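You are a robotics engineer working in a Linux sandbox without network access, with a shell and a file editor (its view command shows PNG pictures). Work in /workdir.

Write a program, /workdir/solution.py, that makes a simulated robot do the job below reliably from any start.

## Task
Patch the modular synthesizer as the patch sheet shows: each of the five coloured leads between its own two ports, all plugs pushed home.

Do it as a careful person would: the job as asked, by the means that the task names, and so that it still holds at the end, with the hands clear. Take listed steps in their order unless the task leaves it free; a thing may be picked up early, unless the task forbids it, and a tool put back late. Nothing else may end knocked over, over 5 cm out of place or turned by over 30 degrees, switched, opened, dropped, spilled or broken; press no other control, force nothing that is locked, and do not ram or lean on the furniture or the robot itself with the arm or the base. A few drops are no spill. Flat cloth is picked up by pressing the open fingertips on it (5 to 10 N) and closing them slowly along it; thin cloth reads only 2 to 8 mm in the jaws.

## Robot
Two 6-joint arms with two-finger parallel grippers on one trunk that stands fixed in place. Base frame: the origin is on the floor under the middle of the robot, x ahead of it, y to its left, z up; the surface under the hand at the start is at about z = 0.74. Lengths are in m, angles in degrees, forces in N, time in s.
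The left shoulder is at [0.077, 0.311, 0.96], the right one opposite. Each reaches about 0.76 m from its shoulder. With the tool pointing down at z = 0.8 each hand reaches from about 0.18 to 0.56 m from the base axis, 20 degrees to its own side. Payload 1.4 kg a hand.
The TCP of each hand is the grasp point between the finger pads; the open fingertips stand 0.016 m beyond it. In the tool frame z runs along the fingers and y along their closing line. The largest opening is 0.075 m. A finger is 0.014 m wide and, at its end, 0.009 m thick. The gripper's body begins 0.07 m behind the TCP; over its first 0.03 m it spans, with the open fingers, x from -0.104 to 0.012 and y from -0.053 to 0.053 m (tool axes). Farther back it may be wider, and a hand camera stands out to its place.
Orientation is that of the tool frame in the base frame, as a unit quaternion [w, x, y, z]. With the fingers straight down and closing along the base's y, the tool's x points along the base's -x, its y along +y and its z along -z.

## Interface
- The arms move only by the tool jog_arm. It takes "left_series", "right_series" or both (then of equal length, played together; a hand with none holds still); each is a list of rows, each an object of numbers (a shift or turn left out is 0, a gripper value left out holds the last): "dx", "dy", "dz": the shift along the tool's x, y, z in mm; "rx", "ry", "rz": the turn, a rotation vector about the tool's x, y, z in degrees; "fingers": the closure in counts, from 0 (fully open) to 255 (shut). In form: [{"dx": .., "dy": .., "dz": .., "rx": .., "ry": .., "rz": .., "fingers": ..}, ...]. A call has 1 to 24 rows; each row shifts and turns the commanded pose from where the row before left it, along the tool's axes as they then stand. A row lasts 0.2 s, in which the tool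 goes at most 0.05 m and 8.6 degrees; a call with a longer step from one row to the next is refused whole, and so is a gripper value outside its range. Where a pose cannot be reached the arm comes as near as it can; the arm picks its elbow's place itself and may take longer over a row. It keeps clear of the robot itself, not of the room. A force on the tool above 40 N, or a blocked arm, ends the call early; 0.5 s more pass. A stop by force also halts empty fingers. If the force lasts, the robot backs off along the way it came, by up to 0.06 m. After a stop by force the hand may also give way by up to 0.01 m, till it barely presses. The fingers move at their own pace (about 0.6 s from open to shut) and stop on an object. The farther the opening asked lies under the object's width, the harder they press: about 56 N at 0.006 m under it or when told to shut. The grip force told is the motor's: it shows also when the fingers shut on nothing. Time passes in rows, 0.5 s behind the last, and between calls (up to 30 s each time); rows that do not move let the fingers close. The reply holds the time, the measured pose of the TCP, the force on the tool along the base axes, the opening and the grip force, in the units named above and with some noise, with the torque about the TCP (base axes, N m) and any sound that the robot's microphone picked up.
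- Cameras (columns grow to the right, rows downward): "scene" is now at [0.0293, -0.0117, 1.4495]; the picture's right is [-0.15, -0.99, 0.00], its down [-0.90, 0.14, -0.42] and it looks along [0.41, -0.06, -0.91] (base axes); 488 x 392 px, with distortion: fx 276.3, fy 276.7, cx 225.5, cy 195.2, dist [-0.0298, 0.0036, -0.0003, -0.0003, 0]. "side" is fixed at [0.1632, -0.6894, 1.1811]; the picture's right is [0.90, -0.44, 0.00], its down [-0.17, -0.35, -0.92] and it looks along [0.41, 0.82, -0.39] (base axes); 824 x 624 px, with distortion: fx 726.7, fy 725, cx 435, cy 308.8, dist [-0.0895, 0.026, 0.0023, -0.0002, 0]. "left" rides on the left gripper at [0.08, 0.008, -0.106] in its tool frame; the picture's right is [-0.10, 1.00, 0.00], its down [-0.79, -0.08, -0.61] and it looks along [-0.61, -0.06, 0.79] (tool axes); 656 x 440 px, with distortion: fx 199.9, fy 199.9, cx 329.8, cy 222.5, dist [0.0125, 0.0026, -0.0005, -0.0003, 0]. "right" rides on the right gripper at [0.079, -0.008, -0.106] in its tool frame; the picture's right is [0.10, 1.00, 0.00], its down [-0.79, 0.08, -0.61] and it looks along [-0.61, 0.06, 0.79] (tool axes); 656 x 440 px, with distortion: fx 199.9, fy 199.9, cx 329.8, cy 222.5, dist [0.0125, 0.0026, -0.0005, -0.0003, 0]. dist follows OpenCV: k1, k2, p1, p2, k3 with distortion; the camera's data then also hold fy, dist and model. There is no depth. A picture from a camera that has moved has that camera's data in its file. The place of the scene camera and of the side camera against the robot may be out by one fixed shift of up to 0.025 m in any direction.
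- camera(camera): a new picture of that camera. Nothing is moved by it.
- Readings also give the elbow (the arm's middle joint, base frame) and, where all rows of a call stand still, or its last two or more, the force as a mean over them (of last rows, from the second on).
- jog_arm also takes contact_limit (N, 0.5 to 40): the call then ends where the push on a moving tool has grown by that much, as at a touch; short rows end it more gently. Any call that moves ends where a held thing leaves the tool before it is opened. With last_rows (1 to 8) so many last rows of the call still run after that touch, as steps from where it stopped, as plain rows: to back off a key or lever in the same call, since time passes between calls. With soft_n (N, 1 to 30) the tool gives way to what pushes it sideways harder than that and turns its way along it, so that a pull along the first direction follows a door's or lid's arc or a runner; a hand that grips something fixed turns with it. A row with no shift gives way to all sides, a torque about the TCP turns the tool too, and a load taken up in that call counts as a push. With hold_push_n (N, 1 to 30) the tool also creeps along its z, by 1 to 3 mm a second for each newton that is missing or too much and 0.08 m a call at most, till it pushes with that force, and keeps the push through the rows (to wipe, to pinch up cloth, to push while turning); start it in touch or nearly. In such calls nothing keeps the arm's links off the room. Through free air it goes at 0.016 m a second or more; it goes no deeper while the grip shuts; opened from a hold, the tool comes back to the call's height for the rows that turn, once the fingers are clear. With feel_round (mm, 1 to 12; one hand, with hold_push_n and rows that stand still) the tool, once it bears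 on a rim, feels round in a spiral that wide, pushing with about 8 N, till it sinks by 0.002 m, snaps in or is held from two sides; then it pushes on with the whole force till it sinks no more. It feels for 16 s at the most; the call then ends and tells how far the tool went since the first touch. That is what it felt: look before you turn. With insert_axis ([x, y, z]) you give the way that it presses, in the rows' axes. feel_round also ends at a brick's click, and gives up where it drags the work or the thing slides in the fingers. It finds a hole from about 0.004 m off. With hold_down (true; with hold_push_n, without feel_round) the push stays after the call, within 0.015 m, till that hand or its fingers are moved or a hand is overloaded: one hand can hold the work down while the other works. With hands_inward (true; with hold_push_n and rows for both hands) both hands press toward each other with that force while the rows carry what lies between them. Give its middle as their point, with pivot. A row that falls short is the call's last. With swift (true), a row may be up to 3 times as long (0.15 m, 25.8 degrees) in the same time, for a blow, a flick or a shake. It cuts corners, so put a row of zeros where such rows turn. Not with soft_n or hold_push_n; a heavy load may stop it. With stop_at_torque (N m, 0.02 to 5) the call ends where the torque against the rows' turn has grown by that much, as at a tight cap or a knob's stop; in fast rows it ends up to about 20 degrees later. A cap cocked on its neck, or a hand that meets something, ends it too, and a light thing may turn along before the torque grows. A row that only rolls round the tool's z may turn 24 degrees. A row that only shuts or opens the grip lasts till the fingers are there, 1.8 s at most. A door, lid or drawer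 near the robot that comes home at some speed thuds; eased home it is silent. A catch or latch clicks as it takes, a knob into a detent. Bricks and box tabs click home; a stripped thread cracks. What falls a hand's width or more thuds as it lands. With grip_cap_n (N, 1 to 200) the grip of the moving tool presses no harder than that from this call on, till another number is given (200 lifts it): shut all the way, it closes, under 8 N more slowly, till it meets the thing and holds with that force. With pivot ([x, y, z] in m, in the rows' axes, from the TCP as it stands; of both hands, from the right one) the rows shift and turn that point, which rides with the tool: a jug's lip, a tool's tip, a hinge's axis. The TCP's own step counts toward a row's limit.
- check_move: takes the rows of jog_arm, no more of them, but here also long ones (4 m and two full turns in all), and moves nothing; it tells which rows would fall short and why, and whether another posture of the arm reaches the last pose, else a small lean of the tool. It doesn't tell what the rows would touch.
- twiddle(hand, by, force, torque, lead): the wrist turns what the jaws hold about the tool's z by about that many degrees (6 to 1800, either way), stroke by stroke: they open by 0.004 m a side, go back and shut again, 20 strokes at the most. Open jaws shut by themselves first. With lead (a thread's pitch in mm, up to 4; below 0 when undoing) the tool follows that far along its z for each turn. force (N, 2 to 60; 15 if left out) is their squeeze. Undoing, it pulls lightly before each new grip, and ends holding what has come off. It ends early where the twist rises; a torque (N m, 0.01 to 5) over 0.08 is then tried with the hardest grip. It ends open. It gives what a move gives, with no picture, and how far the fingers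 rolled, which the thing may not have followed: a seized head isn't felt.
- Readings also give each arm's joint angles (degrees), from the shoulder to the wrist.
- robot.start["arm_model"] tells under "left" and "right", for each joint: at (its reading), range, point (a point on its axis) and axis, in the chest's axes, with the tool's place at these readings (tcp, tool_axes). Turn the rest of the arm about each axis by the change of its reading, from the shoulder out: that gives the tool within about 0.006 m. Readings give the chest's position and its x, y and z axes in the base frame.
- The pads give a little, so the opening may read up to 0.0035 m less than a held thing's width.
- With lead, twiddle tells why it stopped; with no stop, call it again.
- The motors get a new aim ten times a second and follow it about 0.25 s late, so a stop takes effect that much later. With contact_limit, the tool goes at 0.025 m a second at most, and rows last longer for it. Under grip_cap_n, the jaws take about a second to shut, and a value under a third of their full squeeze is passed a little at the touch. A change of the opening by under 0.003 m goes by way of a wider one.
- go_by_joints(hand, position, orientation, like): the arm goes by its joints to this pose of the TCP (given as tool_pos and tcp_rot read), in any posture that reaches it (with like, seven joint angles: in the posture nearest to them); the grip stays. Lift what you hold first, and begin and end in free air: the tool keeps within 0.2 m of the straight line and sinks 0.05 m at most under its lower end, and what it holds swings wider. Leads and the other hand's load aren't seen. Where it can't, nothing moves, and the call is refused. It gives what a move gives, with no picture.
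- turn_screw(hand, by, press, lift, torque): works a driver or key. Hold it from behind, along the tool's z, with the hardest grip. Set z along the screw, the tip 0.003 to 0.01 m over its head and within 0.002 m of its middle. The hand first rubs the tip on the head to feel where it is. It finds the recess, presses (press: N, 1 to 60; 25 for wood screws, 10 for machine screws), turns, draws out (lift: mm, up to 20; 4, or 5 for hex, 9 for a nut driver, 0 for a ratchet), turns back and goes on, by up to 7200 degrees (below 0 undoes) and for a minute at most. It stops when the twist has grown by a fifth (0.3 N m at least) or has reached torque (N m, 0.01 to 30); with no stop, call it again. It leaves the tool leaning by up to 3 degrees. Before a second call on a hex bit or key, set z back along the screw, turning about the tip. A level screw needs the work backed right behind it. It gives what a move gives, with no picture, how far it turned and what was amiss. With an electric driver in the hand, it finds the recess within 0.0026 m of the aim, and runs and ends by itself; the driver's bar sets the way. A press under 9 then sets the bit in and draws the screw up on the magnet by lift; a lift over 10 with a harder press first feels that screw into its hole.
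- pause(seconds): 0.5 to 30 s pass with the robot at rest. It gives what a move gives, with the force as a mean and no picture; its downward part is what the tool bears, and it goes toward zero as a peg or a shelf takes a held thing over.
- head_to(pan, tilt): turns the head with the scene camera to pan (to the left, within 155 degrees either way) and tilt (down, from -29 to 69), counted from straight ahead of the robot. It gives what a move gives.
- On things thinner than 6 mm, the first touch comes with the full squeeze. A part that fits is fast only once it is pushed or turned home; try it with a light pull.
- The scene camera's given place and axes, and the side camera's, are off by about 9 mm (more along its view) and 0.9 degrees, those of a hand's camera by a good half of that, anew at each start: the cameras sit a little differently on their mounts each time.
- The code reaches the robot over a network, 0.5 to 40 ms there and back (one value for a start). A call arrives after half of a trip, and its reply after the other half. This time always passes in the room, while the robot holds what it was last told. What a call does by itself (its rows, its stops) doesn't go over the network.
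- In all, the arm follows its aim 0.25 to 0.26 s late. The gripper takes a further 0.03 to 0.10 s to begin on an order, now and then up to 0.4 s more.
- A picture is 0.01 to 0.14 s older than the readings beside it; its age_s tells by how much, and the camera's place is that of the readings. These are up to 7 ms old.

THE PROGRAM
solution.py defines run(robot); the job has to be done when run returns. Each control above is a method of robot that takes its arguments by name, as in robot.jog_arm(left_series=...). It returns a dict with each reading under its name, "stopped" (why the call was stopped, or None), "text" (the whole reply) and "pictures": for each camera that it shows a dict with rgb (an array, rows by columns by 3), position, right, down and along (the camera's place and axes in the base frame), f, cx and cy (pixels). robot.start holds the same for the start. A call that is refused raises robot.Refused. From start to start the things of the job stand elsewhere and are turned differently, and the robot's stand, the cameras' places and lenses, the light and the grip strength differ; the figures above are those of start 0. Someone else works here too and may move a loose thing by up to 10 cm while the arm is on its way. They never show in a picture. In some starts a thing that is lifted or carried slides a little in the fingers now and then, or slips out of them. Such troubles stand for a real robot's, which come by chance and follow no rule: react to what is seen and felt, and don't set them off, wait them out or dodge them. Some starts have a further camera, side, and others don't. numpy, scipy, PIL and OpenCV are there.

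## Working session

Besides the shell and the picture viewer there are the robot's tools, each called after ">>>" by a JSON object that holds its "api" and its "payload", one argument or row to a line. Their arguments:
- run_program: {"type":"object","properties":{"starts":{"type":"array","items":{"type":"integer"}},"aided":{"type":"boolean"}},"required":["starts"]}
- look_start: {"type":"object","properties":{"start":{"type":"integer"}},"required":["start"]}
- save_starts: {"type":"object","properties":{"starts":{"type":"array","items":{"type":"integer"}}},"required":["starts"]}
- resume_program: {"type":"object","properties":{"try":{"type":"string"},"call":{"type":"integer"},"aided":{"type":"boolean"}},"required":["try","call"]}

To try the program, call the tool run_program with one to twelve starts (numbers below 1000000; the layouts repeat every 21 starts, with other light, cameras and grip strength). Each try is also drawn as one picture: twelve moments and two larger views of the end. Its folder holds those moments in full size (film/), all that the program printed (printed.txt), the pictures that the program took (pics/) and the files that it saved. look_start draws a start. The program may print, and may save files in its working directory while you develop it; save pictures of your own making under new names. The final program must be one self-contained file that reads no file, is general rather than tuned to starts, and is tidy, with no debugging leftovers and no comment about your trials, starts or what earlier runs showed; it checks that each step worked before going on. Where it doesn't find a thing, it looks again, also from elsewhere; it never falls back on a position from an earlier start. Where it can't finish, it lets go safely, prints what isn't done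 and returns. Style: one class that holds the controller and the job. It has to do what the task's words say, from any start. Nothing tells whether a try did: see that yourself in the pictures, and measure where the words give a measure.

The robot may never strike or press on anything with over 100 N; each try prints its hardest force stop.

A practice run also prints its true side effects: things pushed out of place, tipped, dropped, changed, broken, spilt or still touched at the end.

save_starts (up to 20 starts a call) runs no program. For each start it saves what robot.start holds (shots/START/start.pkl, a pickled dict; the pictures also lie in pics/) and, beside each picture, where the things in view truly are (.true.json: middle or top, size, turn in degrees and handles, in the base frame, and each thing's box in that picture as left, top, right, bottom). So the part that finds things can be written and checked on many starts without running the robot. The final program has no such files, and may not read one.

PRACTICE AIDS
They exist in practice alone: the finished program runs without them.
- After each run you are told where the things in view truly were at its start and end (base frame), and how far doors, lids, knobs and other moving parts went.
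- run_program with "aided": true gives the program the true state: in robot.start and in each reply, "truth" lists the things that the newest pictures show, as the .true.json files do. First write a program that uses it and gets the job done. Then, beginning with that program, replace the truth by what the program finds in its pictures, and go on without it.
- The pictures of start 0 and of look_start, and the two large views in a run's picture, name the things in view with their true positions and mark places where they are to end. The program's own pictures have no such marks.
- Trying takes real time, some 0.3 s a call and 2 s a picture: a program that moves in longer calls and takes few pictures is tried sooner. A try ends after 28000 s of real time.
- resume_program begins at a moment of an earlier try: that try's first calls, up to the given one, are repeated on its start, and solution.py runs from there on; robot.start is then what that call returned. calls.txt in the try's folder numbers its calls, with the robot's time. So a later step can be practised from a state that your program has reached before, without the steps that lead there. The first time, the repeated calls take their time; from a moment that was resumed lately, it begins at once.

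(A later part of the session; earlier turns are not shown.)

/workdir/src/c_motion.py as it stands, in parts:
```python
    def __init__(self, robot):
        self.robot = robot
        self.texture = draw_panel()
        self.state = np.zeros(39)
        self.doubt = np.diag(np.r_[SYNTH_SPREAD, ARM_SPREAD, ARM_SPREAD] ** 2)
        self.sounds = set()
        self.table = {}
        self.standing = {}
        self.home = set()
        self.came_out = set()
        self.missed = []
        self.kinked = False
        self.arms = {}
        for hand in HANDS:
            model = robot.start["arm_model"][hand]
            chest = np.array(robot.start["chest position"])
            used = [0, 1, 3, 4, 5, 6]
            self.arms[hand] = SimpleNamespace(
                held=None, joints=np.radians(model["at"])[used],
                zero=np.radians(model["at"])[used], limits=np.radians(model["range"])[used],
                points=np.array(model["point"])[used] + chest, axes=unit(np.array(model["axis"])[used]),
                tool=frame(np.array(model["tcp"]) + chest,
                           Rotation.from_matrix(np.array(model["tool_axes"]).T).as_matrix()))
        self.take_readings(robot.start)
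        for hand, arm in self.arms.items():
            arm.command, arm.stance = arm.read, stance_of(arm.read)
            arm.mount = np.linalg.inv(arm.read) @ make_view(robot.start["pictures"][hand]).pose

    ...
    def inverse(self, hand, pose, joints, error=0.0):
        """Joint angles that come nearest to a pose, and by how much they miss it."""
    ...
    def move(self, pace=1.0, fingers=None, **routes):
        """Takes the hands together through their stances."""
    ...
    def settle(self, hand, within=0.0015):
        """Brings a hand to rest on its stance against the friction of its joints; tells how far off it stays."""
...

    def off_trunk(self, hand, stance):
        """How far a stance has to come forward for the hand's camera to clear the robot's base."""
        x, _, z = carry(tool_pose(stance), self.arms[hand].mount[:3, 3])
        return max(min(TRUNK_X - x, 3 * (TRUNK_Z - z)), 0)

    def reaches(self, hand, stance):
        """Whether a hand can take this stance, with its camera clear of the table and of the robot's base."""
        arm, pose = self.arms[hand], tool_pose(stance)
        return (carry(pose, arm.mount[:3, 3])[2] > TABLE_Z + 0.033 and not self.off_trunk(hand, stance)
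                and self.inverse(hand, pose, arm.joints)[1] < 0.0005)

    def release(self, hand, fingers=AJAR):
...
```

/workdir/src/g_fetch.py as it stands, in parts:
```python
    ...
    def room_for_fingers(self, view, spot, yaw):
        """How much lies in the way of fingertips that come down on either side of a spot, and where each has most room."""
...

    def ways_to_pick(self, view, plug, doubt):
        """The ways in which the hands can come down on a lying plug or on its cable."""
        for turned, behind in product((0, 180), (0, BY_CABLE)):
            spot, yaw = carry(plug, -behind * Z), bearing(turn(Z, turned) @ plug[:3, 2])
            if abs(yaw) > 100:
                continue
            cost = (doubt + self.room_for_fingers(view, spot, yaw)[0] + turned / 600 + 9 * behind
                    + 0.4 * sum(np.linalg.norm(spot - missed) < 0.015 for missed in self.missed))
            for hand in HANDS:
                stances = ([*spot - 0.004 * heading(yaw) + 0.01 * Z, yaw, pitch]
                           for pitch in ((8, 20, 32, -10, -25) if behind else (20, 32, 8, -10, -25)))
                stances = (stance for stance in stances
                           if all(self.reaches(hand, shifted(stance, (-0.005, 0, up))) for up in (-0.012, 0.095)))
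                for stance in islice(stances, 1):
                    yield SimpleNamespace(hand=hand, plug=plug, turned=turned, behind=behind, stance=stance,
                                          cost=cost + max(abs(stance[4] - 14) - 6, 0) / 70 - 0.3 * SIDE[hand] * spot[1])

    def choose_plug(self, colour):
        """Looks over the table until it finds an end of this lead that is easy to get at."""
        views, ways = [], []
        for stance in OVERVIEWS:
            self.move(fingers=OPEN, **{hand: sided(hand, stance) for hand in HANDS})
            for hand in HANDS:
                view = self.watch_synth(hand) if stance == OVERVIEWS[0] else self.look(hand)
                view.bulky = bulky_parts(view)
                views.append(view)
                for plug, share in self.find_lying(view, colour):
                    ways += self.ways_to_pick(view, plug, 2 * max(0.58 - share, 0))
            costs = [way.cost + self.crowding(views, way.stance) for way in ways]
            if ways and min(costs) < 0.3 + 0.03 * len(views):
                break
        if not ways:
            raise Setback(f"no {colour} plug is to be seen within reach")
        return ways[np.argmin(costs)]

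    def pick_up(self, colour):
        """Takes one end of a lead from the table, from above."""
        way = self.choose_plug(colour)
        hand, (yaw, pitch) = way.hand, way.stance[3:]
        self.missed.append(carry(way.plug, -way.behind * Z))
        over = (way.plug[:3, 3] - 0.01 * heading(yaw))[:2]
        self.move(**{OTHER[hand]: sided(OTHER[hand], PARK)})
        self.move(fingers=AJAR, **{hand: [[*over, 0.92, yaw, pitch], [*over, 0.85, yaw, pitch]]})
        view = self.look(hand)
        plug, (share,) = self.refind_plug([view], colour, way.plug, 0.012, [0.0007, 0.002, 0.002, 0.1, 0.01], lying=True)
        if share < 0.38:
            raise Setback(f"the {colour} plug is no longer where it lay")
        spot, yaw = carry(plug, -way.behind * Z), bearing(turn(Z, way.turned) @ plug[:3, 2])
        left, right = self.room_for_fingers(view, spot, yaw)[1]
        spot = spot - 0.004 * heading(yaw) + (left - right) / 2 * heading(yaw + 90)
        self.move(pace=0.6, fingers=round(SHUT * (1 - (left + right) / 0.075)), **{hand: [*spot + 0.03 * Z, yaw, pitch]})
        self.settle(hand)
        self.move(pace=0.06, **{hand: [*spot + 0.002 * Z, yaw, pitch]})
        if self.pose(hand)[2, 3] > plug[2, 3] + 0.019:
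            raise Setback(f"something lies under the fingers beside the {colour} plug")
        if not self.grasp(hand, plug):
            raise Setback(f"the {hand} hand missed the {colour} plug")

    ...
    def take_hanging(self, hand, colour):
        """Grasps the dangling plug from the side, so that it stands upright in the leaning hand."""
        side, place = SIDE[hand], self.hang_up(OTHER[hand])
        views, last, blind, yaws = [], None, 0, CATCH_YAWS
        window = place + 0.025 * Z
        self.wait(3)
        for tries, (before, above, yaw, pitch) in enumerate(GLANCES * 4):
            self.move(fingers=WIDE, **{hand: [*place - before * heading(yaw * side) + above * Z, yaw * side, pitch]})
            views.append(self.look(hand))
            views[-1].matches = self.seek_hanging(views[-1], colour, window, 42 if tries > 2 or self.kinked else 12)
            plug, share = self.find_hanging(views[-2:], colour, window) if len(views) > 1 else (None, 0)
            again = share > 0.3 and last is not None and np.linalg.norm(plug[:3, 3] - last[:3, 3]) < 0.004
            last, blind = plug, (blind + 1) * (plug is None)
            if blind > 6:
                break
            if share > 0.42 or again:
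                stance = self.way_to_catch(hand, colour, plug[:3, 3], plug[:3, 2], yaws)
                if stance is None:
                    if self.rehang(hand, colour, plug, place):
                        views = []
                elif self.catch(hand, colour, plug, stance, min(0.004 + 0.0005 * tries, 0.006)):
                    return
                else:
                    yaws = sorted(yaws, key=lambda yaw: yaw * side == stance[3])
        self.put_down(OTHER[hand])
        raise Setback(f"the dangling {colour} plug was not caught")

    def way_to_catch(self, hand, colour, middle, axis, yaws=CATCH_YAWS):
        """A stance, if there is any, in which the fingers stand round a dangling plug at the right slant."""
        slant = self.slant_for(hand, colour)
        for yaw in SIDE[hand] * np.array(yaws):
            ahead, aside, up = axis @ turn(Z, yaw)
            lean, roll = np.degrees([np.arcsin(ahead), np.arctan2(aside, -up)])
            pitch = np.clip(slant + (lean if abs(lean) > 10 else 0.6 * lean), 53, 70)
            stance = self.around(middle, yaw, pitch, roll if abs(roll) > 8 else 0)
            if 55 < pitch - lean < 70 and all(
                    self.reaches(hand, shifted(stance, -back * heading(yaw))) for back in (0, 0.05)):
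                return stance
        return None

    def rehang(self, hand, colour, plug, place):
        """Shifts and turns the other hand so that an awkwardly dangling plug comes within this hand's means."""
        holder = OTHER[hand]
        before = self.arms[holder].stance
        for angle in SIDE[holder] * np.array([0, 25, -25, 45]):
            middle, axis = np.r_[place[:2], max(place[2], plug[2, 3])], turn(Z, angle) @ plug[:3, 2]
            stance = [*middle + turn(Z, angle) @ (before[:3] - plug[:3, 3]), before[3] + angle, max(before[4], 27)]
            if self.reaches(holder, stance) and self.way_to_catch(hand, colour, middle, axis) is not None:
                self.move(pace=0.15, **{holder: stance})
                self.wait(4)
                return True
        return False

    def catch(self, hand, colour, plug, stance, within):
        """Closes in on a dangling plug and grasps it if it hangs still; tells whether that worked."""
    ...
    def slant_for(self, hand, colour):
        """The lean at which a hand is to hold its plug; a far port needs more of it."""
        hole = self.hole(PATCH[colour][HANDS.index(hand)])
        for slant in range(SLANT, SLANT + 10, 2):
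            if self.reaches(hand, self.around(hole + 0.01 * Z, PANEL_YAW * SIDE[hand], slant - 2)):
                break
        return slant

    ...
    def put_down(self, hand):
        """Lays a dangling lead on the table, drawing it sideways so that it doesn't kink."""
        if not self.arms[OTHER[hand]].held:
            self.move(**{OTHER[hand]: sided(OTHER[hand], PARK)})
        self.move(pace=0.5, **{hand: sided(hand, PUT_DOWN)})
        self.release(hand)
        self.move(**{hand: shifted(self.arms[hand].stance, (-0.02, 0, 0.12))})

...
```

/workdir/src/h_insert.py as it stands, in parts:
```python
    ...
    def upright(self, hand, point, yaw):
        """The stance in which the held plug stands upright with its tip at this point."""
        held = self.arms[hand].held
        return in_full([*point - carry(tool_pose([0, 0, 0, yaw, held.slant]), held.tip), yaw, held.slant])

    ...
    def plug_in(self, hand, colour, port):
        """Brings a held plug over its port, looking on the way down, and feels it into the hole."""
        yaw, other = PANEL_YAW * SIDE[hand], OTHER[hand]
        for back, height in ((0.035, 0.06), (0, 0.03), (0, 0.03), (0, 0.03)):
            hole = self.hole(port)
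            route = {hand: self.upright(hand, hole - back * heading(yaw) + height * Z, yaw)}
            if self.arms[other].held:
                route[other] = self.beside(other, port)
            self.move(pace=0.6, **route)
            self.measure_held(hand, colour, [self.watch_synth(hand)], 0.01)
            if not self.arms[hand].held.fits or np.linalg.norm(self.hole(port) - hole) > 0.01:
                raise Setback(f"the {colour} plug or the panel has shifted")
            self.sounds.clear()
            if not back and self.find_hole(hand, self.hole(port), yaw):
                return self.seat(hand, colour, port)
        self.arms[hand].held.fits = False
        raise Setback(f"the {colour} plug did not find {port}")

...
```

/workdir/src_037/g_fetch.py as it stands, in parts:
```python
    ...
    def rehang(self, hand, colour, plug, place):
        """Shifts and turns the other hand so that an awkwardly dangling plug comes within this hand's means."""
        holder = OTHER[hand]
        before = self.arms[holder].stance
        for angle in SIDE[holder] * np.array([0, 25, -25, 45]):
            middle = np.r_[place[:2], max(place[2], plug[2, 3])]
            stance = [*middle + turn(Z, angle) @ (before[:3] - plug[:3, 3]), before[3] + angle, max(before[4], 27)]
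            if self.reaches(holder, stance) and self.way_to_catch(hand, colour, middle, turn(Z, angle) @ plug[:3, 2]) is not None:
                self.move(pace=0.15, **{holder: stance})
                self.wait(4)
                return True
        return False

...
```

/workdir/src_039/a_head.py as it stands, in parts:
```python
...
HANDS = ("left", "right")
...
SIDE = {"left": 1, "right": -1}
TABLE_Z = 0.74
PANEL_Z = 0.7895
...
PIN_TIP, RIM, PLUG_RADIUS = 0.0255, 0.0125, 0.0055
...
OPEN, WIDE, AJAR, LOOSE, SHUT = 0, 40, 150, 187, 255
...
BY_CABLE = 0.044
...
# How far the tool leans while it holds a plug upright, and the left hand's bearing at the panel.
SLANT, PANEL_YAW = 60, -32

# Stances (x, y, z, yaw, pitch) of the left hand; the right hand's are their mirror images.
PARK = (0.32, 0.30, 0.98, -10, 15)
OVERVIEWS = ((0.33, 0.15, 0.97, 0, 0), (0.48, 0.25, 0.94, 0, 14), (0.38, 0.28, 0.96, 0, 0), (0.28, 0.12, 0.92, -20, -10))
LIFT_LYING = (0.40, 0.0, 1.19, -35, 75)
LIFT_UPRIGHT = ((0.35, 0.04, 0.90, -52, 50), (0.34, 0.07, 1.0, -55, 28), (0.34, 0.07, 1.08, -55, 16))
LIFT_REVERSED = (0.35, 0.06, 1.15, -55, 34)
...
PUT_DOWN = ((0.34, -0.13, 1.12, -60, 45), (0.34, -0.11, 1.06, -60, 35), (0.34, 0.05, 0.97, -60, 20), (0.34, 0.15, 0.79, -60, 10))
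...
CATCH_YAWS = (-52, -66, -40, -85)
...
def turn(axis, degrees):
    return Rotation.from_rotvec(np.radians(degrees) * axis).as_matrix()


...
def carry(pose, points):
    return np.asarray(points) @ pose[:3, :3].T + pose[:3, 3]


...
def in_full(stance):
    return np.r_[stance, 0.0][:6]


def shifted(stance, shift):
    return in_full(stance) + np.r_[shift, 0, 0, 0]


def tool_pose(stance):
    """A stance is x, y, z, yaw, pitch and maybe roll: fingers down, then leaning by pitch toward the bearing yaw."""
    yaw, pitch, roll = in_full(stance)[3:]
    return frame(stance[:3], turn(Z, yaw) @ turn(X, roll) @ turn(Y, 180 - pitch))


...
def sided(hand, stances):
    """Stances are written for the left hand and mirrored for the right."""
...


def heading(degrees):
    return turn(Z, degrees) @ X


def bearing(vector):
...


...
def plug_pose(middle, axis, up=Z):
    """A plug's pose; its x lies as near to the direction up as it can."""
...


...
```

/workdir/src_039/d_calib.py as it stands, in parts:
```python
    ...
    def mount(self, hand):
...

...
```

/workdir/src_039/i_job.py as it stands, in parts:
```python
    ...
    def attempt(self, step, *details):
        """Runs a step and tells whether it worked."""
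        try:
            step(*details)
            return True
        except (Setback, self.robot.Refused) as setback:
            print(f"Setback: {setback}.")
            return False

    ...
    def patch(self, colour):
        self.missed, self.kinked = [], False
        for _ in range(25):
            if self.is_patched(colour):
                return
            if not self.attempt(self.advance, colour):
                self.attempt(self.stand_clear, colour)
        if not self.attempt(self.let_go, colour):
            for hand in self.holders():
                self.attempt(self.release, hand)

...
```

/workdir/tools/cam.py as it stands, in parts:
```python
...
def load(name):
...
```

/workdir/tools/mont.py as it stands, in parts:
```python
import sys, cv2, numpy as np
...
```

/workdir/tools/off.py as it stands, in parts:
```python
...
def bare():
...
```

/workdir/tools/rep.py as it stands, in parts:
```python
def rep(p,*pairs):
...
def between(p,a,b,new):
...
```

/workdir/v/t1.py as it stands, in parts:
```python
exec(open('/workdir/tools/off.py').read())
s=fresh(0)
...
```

View /workdir/v/a.png

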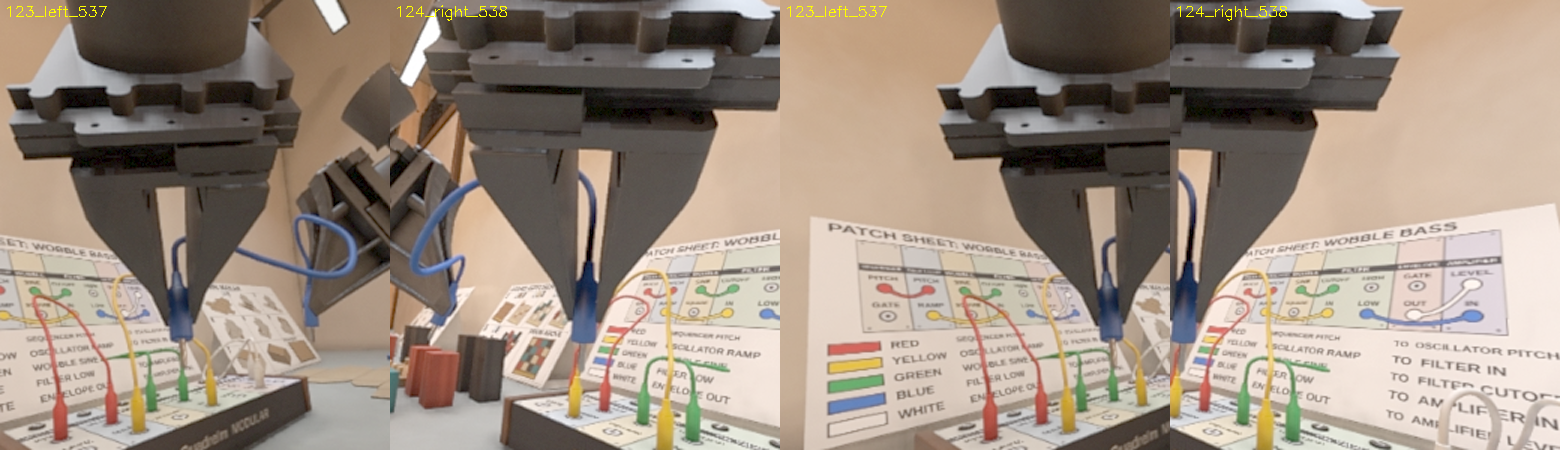

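```bash
cd /workdir; cp -r src src_040; cat > /tmp/ed.py <<'E'
import sys; sys.path.insert(0,'/workdir/tools')
from rep import *
rep('src/c_motion.py',
('''    def off_trunk(self, hand, stance):
        """How far a stance has to come forward for the hand's camera to clear the robot's base."""
        x, _, z = carry(tool_pose(stance), self.arms[hand].mount[:3, 3])
''','''    def camera_place(self, hand, stance):
        return carry(tool_pose(stance), self.arms[hand].mount[:3, 3])

    def off_trunk(self, hand, stance):
        """How far a stance has to come forward for the hand's camera to clear the robot's base."""
        x, _, z = self.camera_place(hand, stance)
'''),
('''        arm, pose = self.arms[hand], tool_pose(stance)
        return (carry(pose, arm.mount[:3, 3])[2] > TABLE_Z + 0.033 and not self.off_trunk(hand, stance)
                and self.inverse(hand, pose, arm.joints)[1] < 0.0005)
''','''        return (self.camera_place(hand, stance)[2] > TABLE_Z + 0.033 and not self.off_trunk(hand, stance)
                and self.inverse(hand, tool_pose(stance), self.arms[hand].joints)[1] < 0.0005)
'''))
rep('src/h_insert.py',
('''            route = {hand: self.upright(hand, hole - back * heading(yaw) + height * Z, yaw)}
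''','''            stance = self.upright(hand, hole - back * heading(yaw) + height * Z, yaw)
            route = {hand: shifted(stance, max(PANEL_Z + 0.04 - self.camera_place(hand, stance)[2], 0) * Z)}
'''))
between('src/g_fetch.py','    def ways_to_pick','    def choose_plug','''    def ways_to_pick(self, view, plug, doubt):
        """The ways in which the hands can come down on a lying plug or on its cable.

        Once a lead has given trouble, a grip that needs no hand-over is offered as well.
        """
        for turned, behind in product((0, 180), (0, BY_CABLE)):
            spot, yaw = carry(plug, -behind * Z), bearing(turn(Z, turned) @ plug[:3, 2])
            if abs(yaw) > 100:
                continue
            cost = (doubt + self.room_for_fingers(view, spot, yaw)[0] + turned / 600 + 9 * behind
                    + 0.4 * sum(np.linalg.norm(spot - tried) < 0.02 for tried in self.tried))
            direct = [LEAN_BACK] if self.tried and turned and not behind else []
            pitches = direct + ([8, 20, 32, -10, -25] if behind else [20, 32, 8, -10, -25])
            for hand in HANDS:
                stances = (astride(spot + 0.01 * Z, yaw, pitch) for pitch in pitches)
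                stances = (stance for stance in stances
                           if all(self.reaches(hand, shifted(stance, (-0.005, 0, up))) for up in (-0.012, 0.095)))
                for stance in islice(stances, 1 + len(direct)):
                    awkward = -0.25 if stance[4] in direct else max(abs(stance[4] - 14) - 6, 0) / 70
                    yield SimpleNamespace(hand=hand, plug=plug, turned=turned, behind=behind, stance=stance,
                                          cost=cost + awkward - 0.3 * SIDE[hand] * spot[1])

''')
rep('src/g_fetch.py',
('self.missed.append(carry(way.plug','self.tried.append(carry(way.plug'),
('''        spot = spot - 0.004 * heading(yaw) + (left - right) / 2 * heading(yaw + 90)
        self.move(pace=0.6, fingers=round(SHUT * (1 - (left + right) / 0.075)), **{hand: [*spot + 0.03 * Z, yaw, pitch]})
        self.settle(hand)
        self.move(pace=0.06, **{hand: [*spot + 0.002 * Z, yaw, pitch]})
''','''        stance = astride(spot + (left - right) / 2 * heading(yaw + 90), yaw, pitch)
        self.move(pace=0.6, fingers=round(SHUT * (1 - (left + right) / 0.075)), **{hand: shifted(stance, 0.03 * Z)})
        self.settle(hand)
        self.move(pace=0.06, **{hand: shifted(stance, 0.002 * Z)})
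'''),
('''        views, last, blind, yaws = [], None, 0, CATCH_YAWS
''','''        views, last, blind, failures, yaws = [], None, 0, 0, CATCH_YAWS
'''),
('''            if blind > 6:
                break
            if share > 0.42 or again:
                stance = self.way_to_catch(hand, colour, plug[:3, 3], plug[:3, 2], yaws)
                if stance is None:
                    if self.rehang(hand, colour, plug, place):
                        views = []
                elif self.catch(hand, colour, plug, stance, min(0.004 + 0.0005 * tries, 0.006)):
                    return
                else:
                    yaws = sorted(yaws, key=lambda yaw: yaw * side == stance[3])
''','''            if share > 0.42 or again:
                stance = self.way_to_catch(hand, colour, plug[:3, 3], plug[:3, 2], yaws)
                if stance is None:
                    views = [] if self.rehang(hand, colour, plug, place) else views
                elif self.catch(hand, colour, plug, stance, min(0.004 + 0.0005 * tries, 0.006)):
                    return
                else:
                    yaws = sorted(yaws, key=lambda yaw: yaw * side == stance[3])
                failures += 1
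            if blind > 6 or failures > 6:
                break
'''),
('''        """A stance, if there is any, in which the fingers stand round a dangling plug at the right slant."""
        slant = self.slant_for(hand, colour)
''','''        """A stance, if there is any, in which the fingers stand round a dangling plug at the right slant.

        For a plug that hangs crooked the hand leans farther, to keep its body off the kinked cable.
        """
        slant, least = self.slant_for(hand, colour), np.interp(np.degrees(np.arccos(-axis[2])), (14, 26), (53, 62))
'''),
('0.6 * lean), 53, 70)','0.6 * lean), least, least + 16)'),
('''        for angle in SIDE[holder] * np.array([0, 25, -25, 45]):
            middle, axis = np.r_[place[:2], max(place[2], plug[2, 3])], turn(Z, angle) @ plug[:3, 2]
            stance = [*middle + turn(Z, angle) @ (before[:3] - plug[:3, 3]), before[3] + angle, max(before[4], 27)]
            if self.reaches(holder, stance) and self.way_to_catch(hand, colour, middle, axis) is not None:
''','''        middle = np.r_[place[:2], max(place[2], plug[2, 3])]
        for pitch, angle in product((27, 45), SIDE[holder] * np.array([0, 20, -20, 40, -40, 60, -60])):
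            stance = [*middle + turn(Z, angle) @ (before[:3] - plug[:3, 3]), before[3] + angle, max(before[4], pitch)]
            if self.reaches(holder, stance) and all(
                    self.way_to_catch(hand, colour, middle, turn(Z, angle + off) @ plug[:3, 2]) is not None
                    for off in (-10, 10)):
'''),
('''        self.move(pace=0.5, **{hand: sided(hand, PUT_DOWN)})
''','''        self.move(pace=0.5, **{hand: sided(hand, PUT_DOWN)})
        self.tried.append(np.r_[self.arms[hand].stance[:2], TABLE_Z + PLUG_RADIUS])
'''))
rep('src/c_motion.py',('self.missed = []','self.tried = []'))
rep('src/i_job.py',('self.missed, self.kinked','self.tried, self.kinked'),
('except (Setback, self.robot.Refused) as setback','except (Setback, self.robot.Refused, np.linalg.LinAlgError, cv2.error) as setback'))
rep('src/a_head.py',
('''def heading(degrees):''','''def astride(spot, yaw, pitch):
    """The stance over a spot on the table in which the leaning fingers' ends come down on either side of it."""
    return [*spot - 0.0115 * np.tan(np.radians(pitch)) * heading(yaw), yaw, pitch]


def heading(degrees):'''),
('''SLANT, PANEL_YAW = 60, -32
''','''SLANT, PANEL_YAW = 60, -32
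# The pitch at which a lying plug that points at the hand is taken ready for plugging in.
LEAN_BACK = -27
'''))
E
python /tmp/ed.py; grep -n "missed" src/*.py | cut -c1-120; grep -n "chosen" runs/040_*/log.txt | awk '{print $2,$3,$4,$5}' | sort | uniq -c; for d in 040_start137 040_start131 040_start126; do grep -A9 "not caught" runs/$d/log.txt | grep "lying\|chosen" | cut -c1-110 | head -8; done
```

```text
src/g_fetch.py:99:            raise Setback(f"the {hand} hand missed the {colour} plug")
      1 left 0 0 -25
     20 left 0 0 20
      1 left 0 0.044 -10
      4 left 0 0.044 8
      6 left 180 0 20
      1 left 180 0.044 8
      1 right 0 0 -10
     36 right 0 0 20
      4 right 0 0 8
      5 right 180 0 20
      1 right 180 0 8
      2 right 180 0.044 8
lying 112_left_492 [('[-3.1 -1.4 -0.5] tilt 90/90', 0.68)]
lying 113_right_493 [('[-3.2 -1.9 -0.5] tilt 90/90', 0.73), ('[ 1.1 -1.3 -0.5] tilt 90/90', 0.78)]
chosen right 0 0 20 -0.03 [ 347. -121.] -31
lying 147_left_641 [('[-2.4  0.7 -0.5] tilt 90/90', 0.77)]
lying 148_right_642 [('[ 0.   2.1 -0.5] tilt 90/90', 0.71), ('[-2.1  1.  -0.6] tilt 90/90', 0.74)]
chosen right 180 0 20 0.28 [ 368. -128.] -120
lying 175_left_723 [('[-1.9  1.3 -0.5] tilt 90/90', 0.77)]
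lying 176_right_724 [('[-2.2  1.6 -0.5] tilt 90/90', 0.75), ('[-1.9  2.3 -0.5] tilt 90/90', 0.7)]
lying 062_left_246 [('[-2.9 -1.1 -6.5] tilt 90/77', 0.69)]
lying 063_right_247 [('[-1.7  0.5 -0.5] tilt 90/90', 0.69)]
lying 064_left_249 []
lying 065_right_250 []
lying 104_left_287 [('[-2.4 -1.1 -0.5] tilt 90/85', 0.7)]
lying 105_right_288 [('[-2.8 -0.6 -0.6] tilt 90/85', 0.64), ('[ 0.6 -0.4 -0.5] tilt 90/90', 0.74)]
chosen right 0 0 20 -0.05 [ 359. -163.] -23
lying 125_left_347 [('[-3.2 -1.4 -3.5] tilt 90/93', 0.62)]
lying 126_right_348 [('[-1.6 -0.7 -3.6] tilt 90/93', 0.7), ('[ 1.9  1.1 -0.5] tilt 90/90', 0.81)]
chosen right 0 0 20 -0.05 [ 325. -164.] -60
lying 157_left_474 [('[-4.1  1.8 -5.5] tilt 90/104', 0.54)]
lying 158_right_475 [('[-0.8 -1.5 -5.5] tilt 90/104', 0.68), ('[ 1.2  1.7 -2.5] tilt 90/98', 0.76)]
```

```bash
cd /workdir; cat > /tmp/cov.py <<'E'
exec(open('/workdir/tools/off.py').read())
s=bare(); s.__dict__.update(pickle.load(open('/workdir/runs/040_start137/ctl_443.pkl','rb')))
hand='left'; h='right'
s.arms[hand].joints=s.inverse(hand,tool_pose([0.33,0.05,0.9,-52,55]),s.arms[hand].joints)[0]
moved=[]
s.move=lambda pace=1,**r: moved.append(r[h]); s.wait=lambda t:None
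for nm,st,place in (('lying',LIFT_LYING,(0.372,-0.014,0.855)),('upright',LIFT_UPRIGHT[-1],(0.368,-0.02,0.818)),('rev',LIFT_REVERSED,(0.385,-0.015,0.868))):
    b=in_full(sided(h,st)); s.arms[h].stance=b; s.arms[h].joints=s.inverse(h,tool_pose(b),s.arms[h].joints)[0]
    for tilt in (22,38):
        out=[]; t0=time.time()
        for d in range(0,360,30):
            ax=heading(d)*np.sin(np.radians(tilt))-Z*np.cos(np.radians(tilt)); mid=np.array(place)+0.012*Z
            w=s.way_to_catch(hand,'blue',mid,ax)
            if w is not None: out.append('%d/%d/%d'%tuple(w[3:]))
            elif s.rehang(hand,'blue',plug_pose(mid,ax,X),np.array(place)): out.append('R%d,%d'%(moved[-1][3]-b[3],moved[-1][4]))
            else: out.append('---')
        print(nm,tilt,' '.join(out),round(time.time()-t0))
E
timeout 550 python /tmp/cov.py
```

```text
lying 22 -52/73/17 -52/61/21 -52/59/20 R-20,75 R60,75 R20,75 -66/59/-20 -52/59/-21 -52/64/-20 -52/75/-13 -85/75/9 -66/75/13 0
lying 38 -66/74/35 -52/62/37 -40/62/37 R-40,75 --- R40,75 -85/62/-37 -52/62/-37 -52/73/-35 R-40,75 R40,75 -85/78/32 0
upright 22 -52/73/17 -52/61/21 -52/59/20 R-20,27 R-60,45 R20,27 -66/59/-20 -52/59/-21 -52/64/-20 -52/75/-13 -85/75/9 -66/75/13 0
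upright 38 -85/62/37 -52/62/37 -40/62/37 R-40,27 --- R40,45 -85/62/-37 -52/62/-37 -52/73/-35 R-40,27 R40,45 -85/78/32 0
rev 22 -52/73/17 -52/61/21 -52/59/20 R-20,34 --- R20,45 -66/59/-20 -52/59/-21 -52/64/-20 -52/75/-13 -85/75/9 -66/75/13 0
rev 38 -52/78/31 -52/62/37 -40/62/37 R-40,45 --- --- -85/62/-37 -52/62/-37 -52/73/-35 R-20,34 --- -85/78/32 1
```

```bash
cd /workdir; cat src/[a-z]_*.py > solution.py; python -c "import solution" && wc solution.py
```

```text
 1398  8872 74454 solution.py
```

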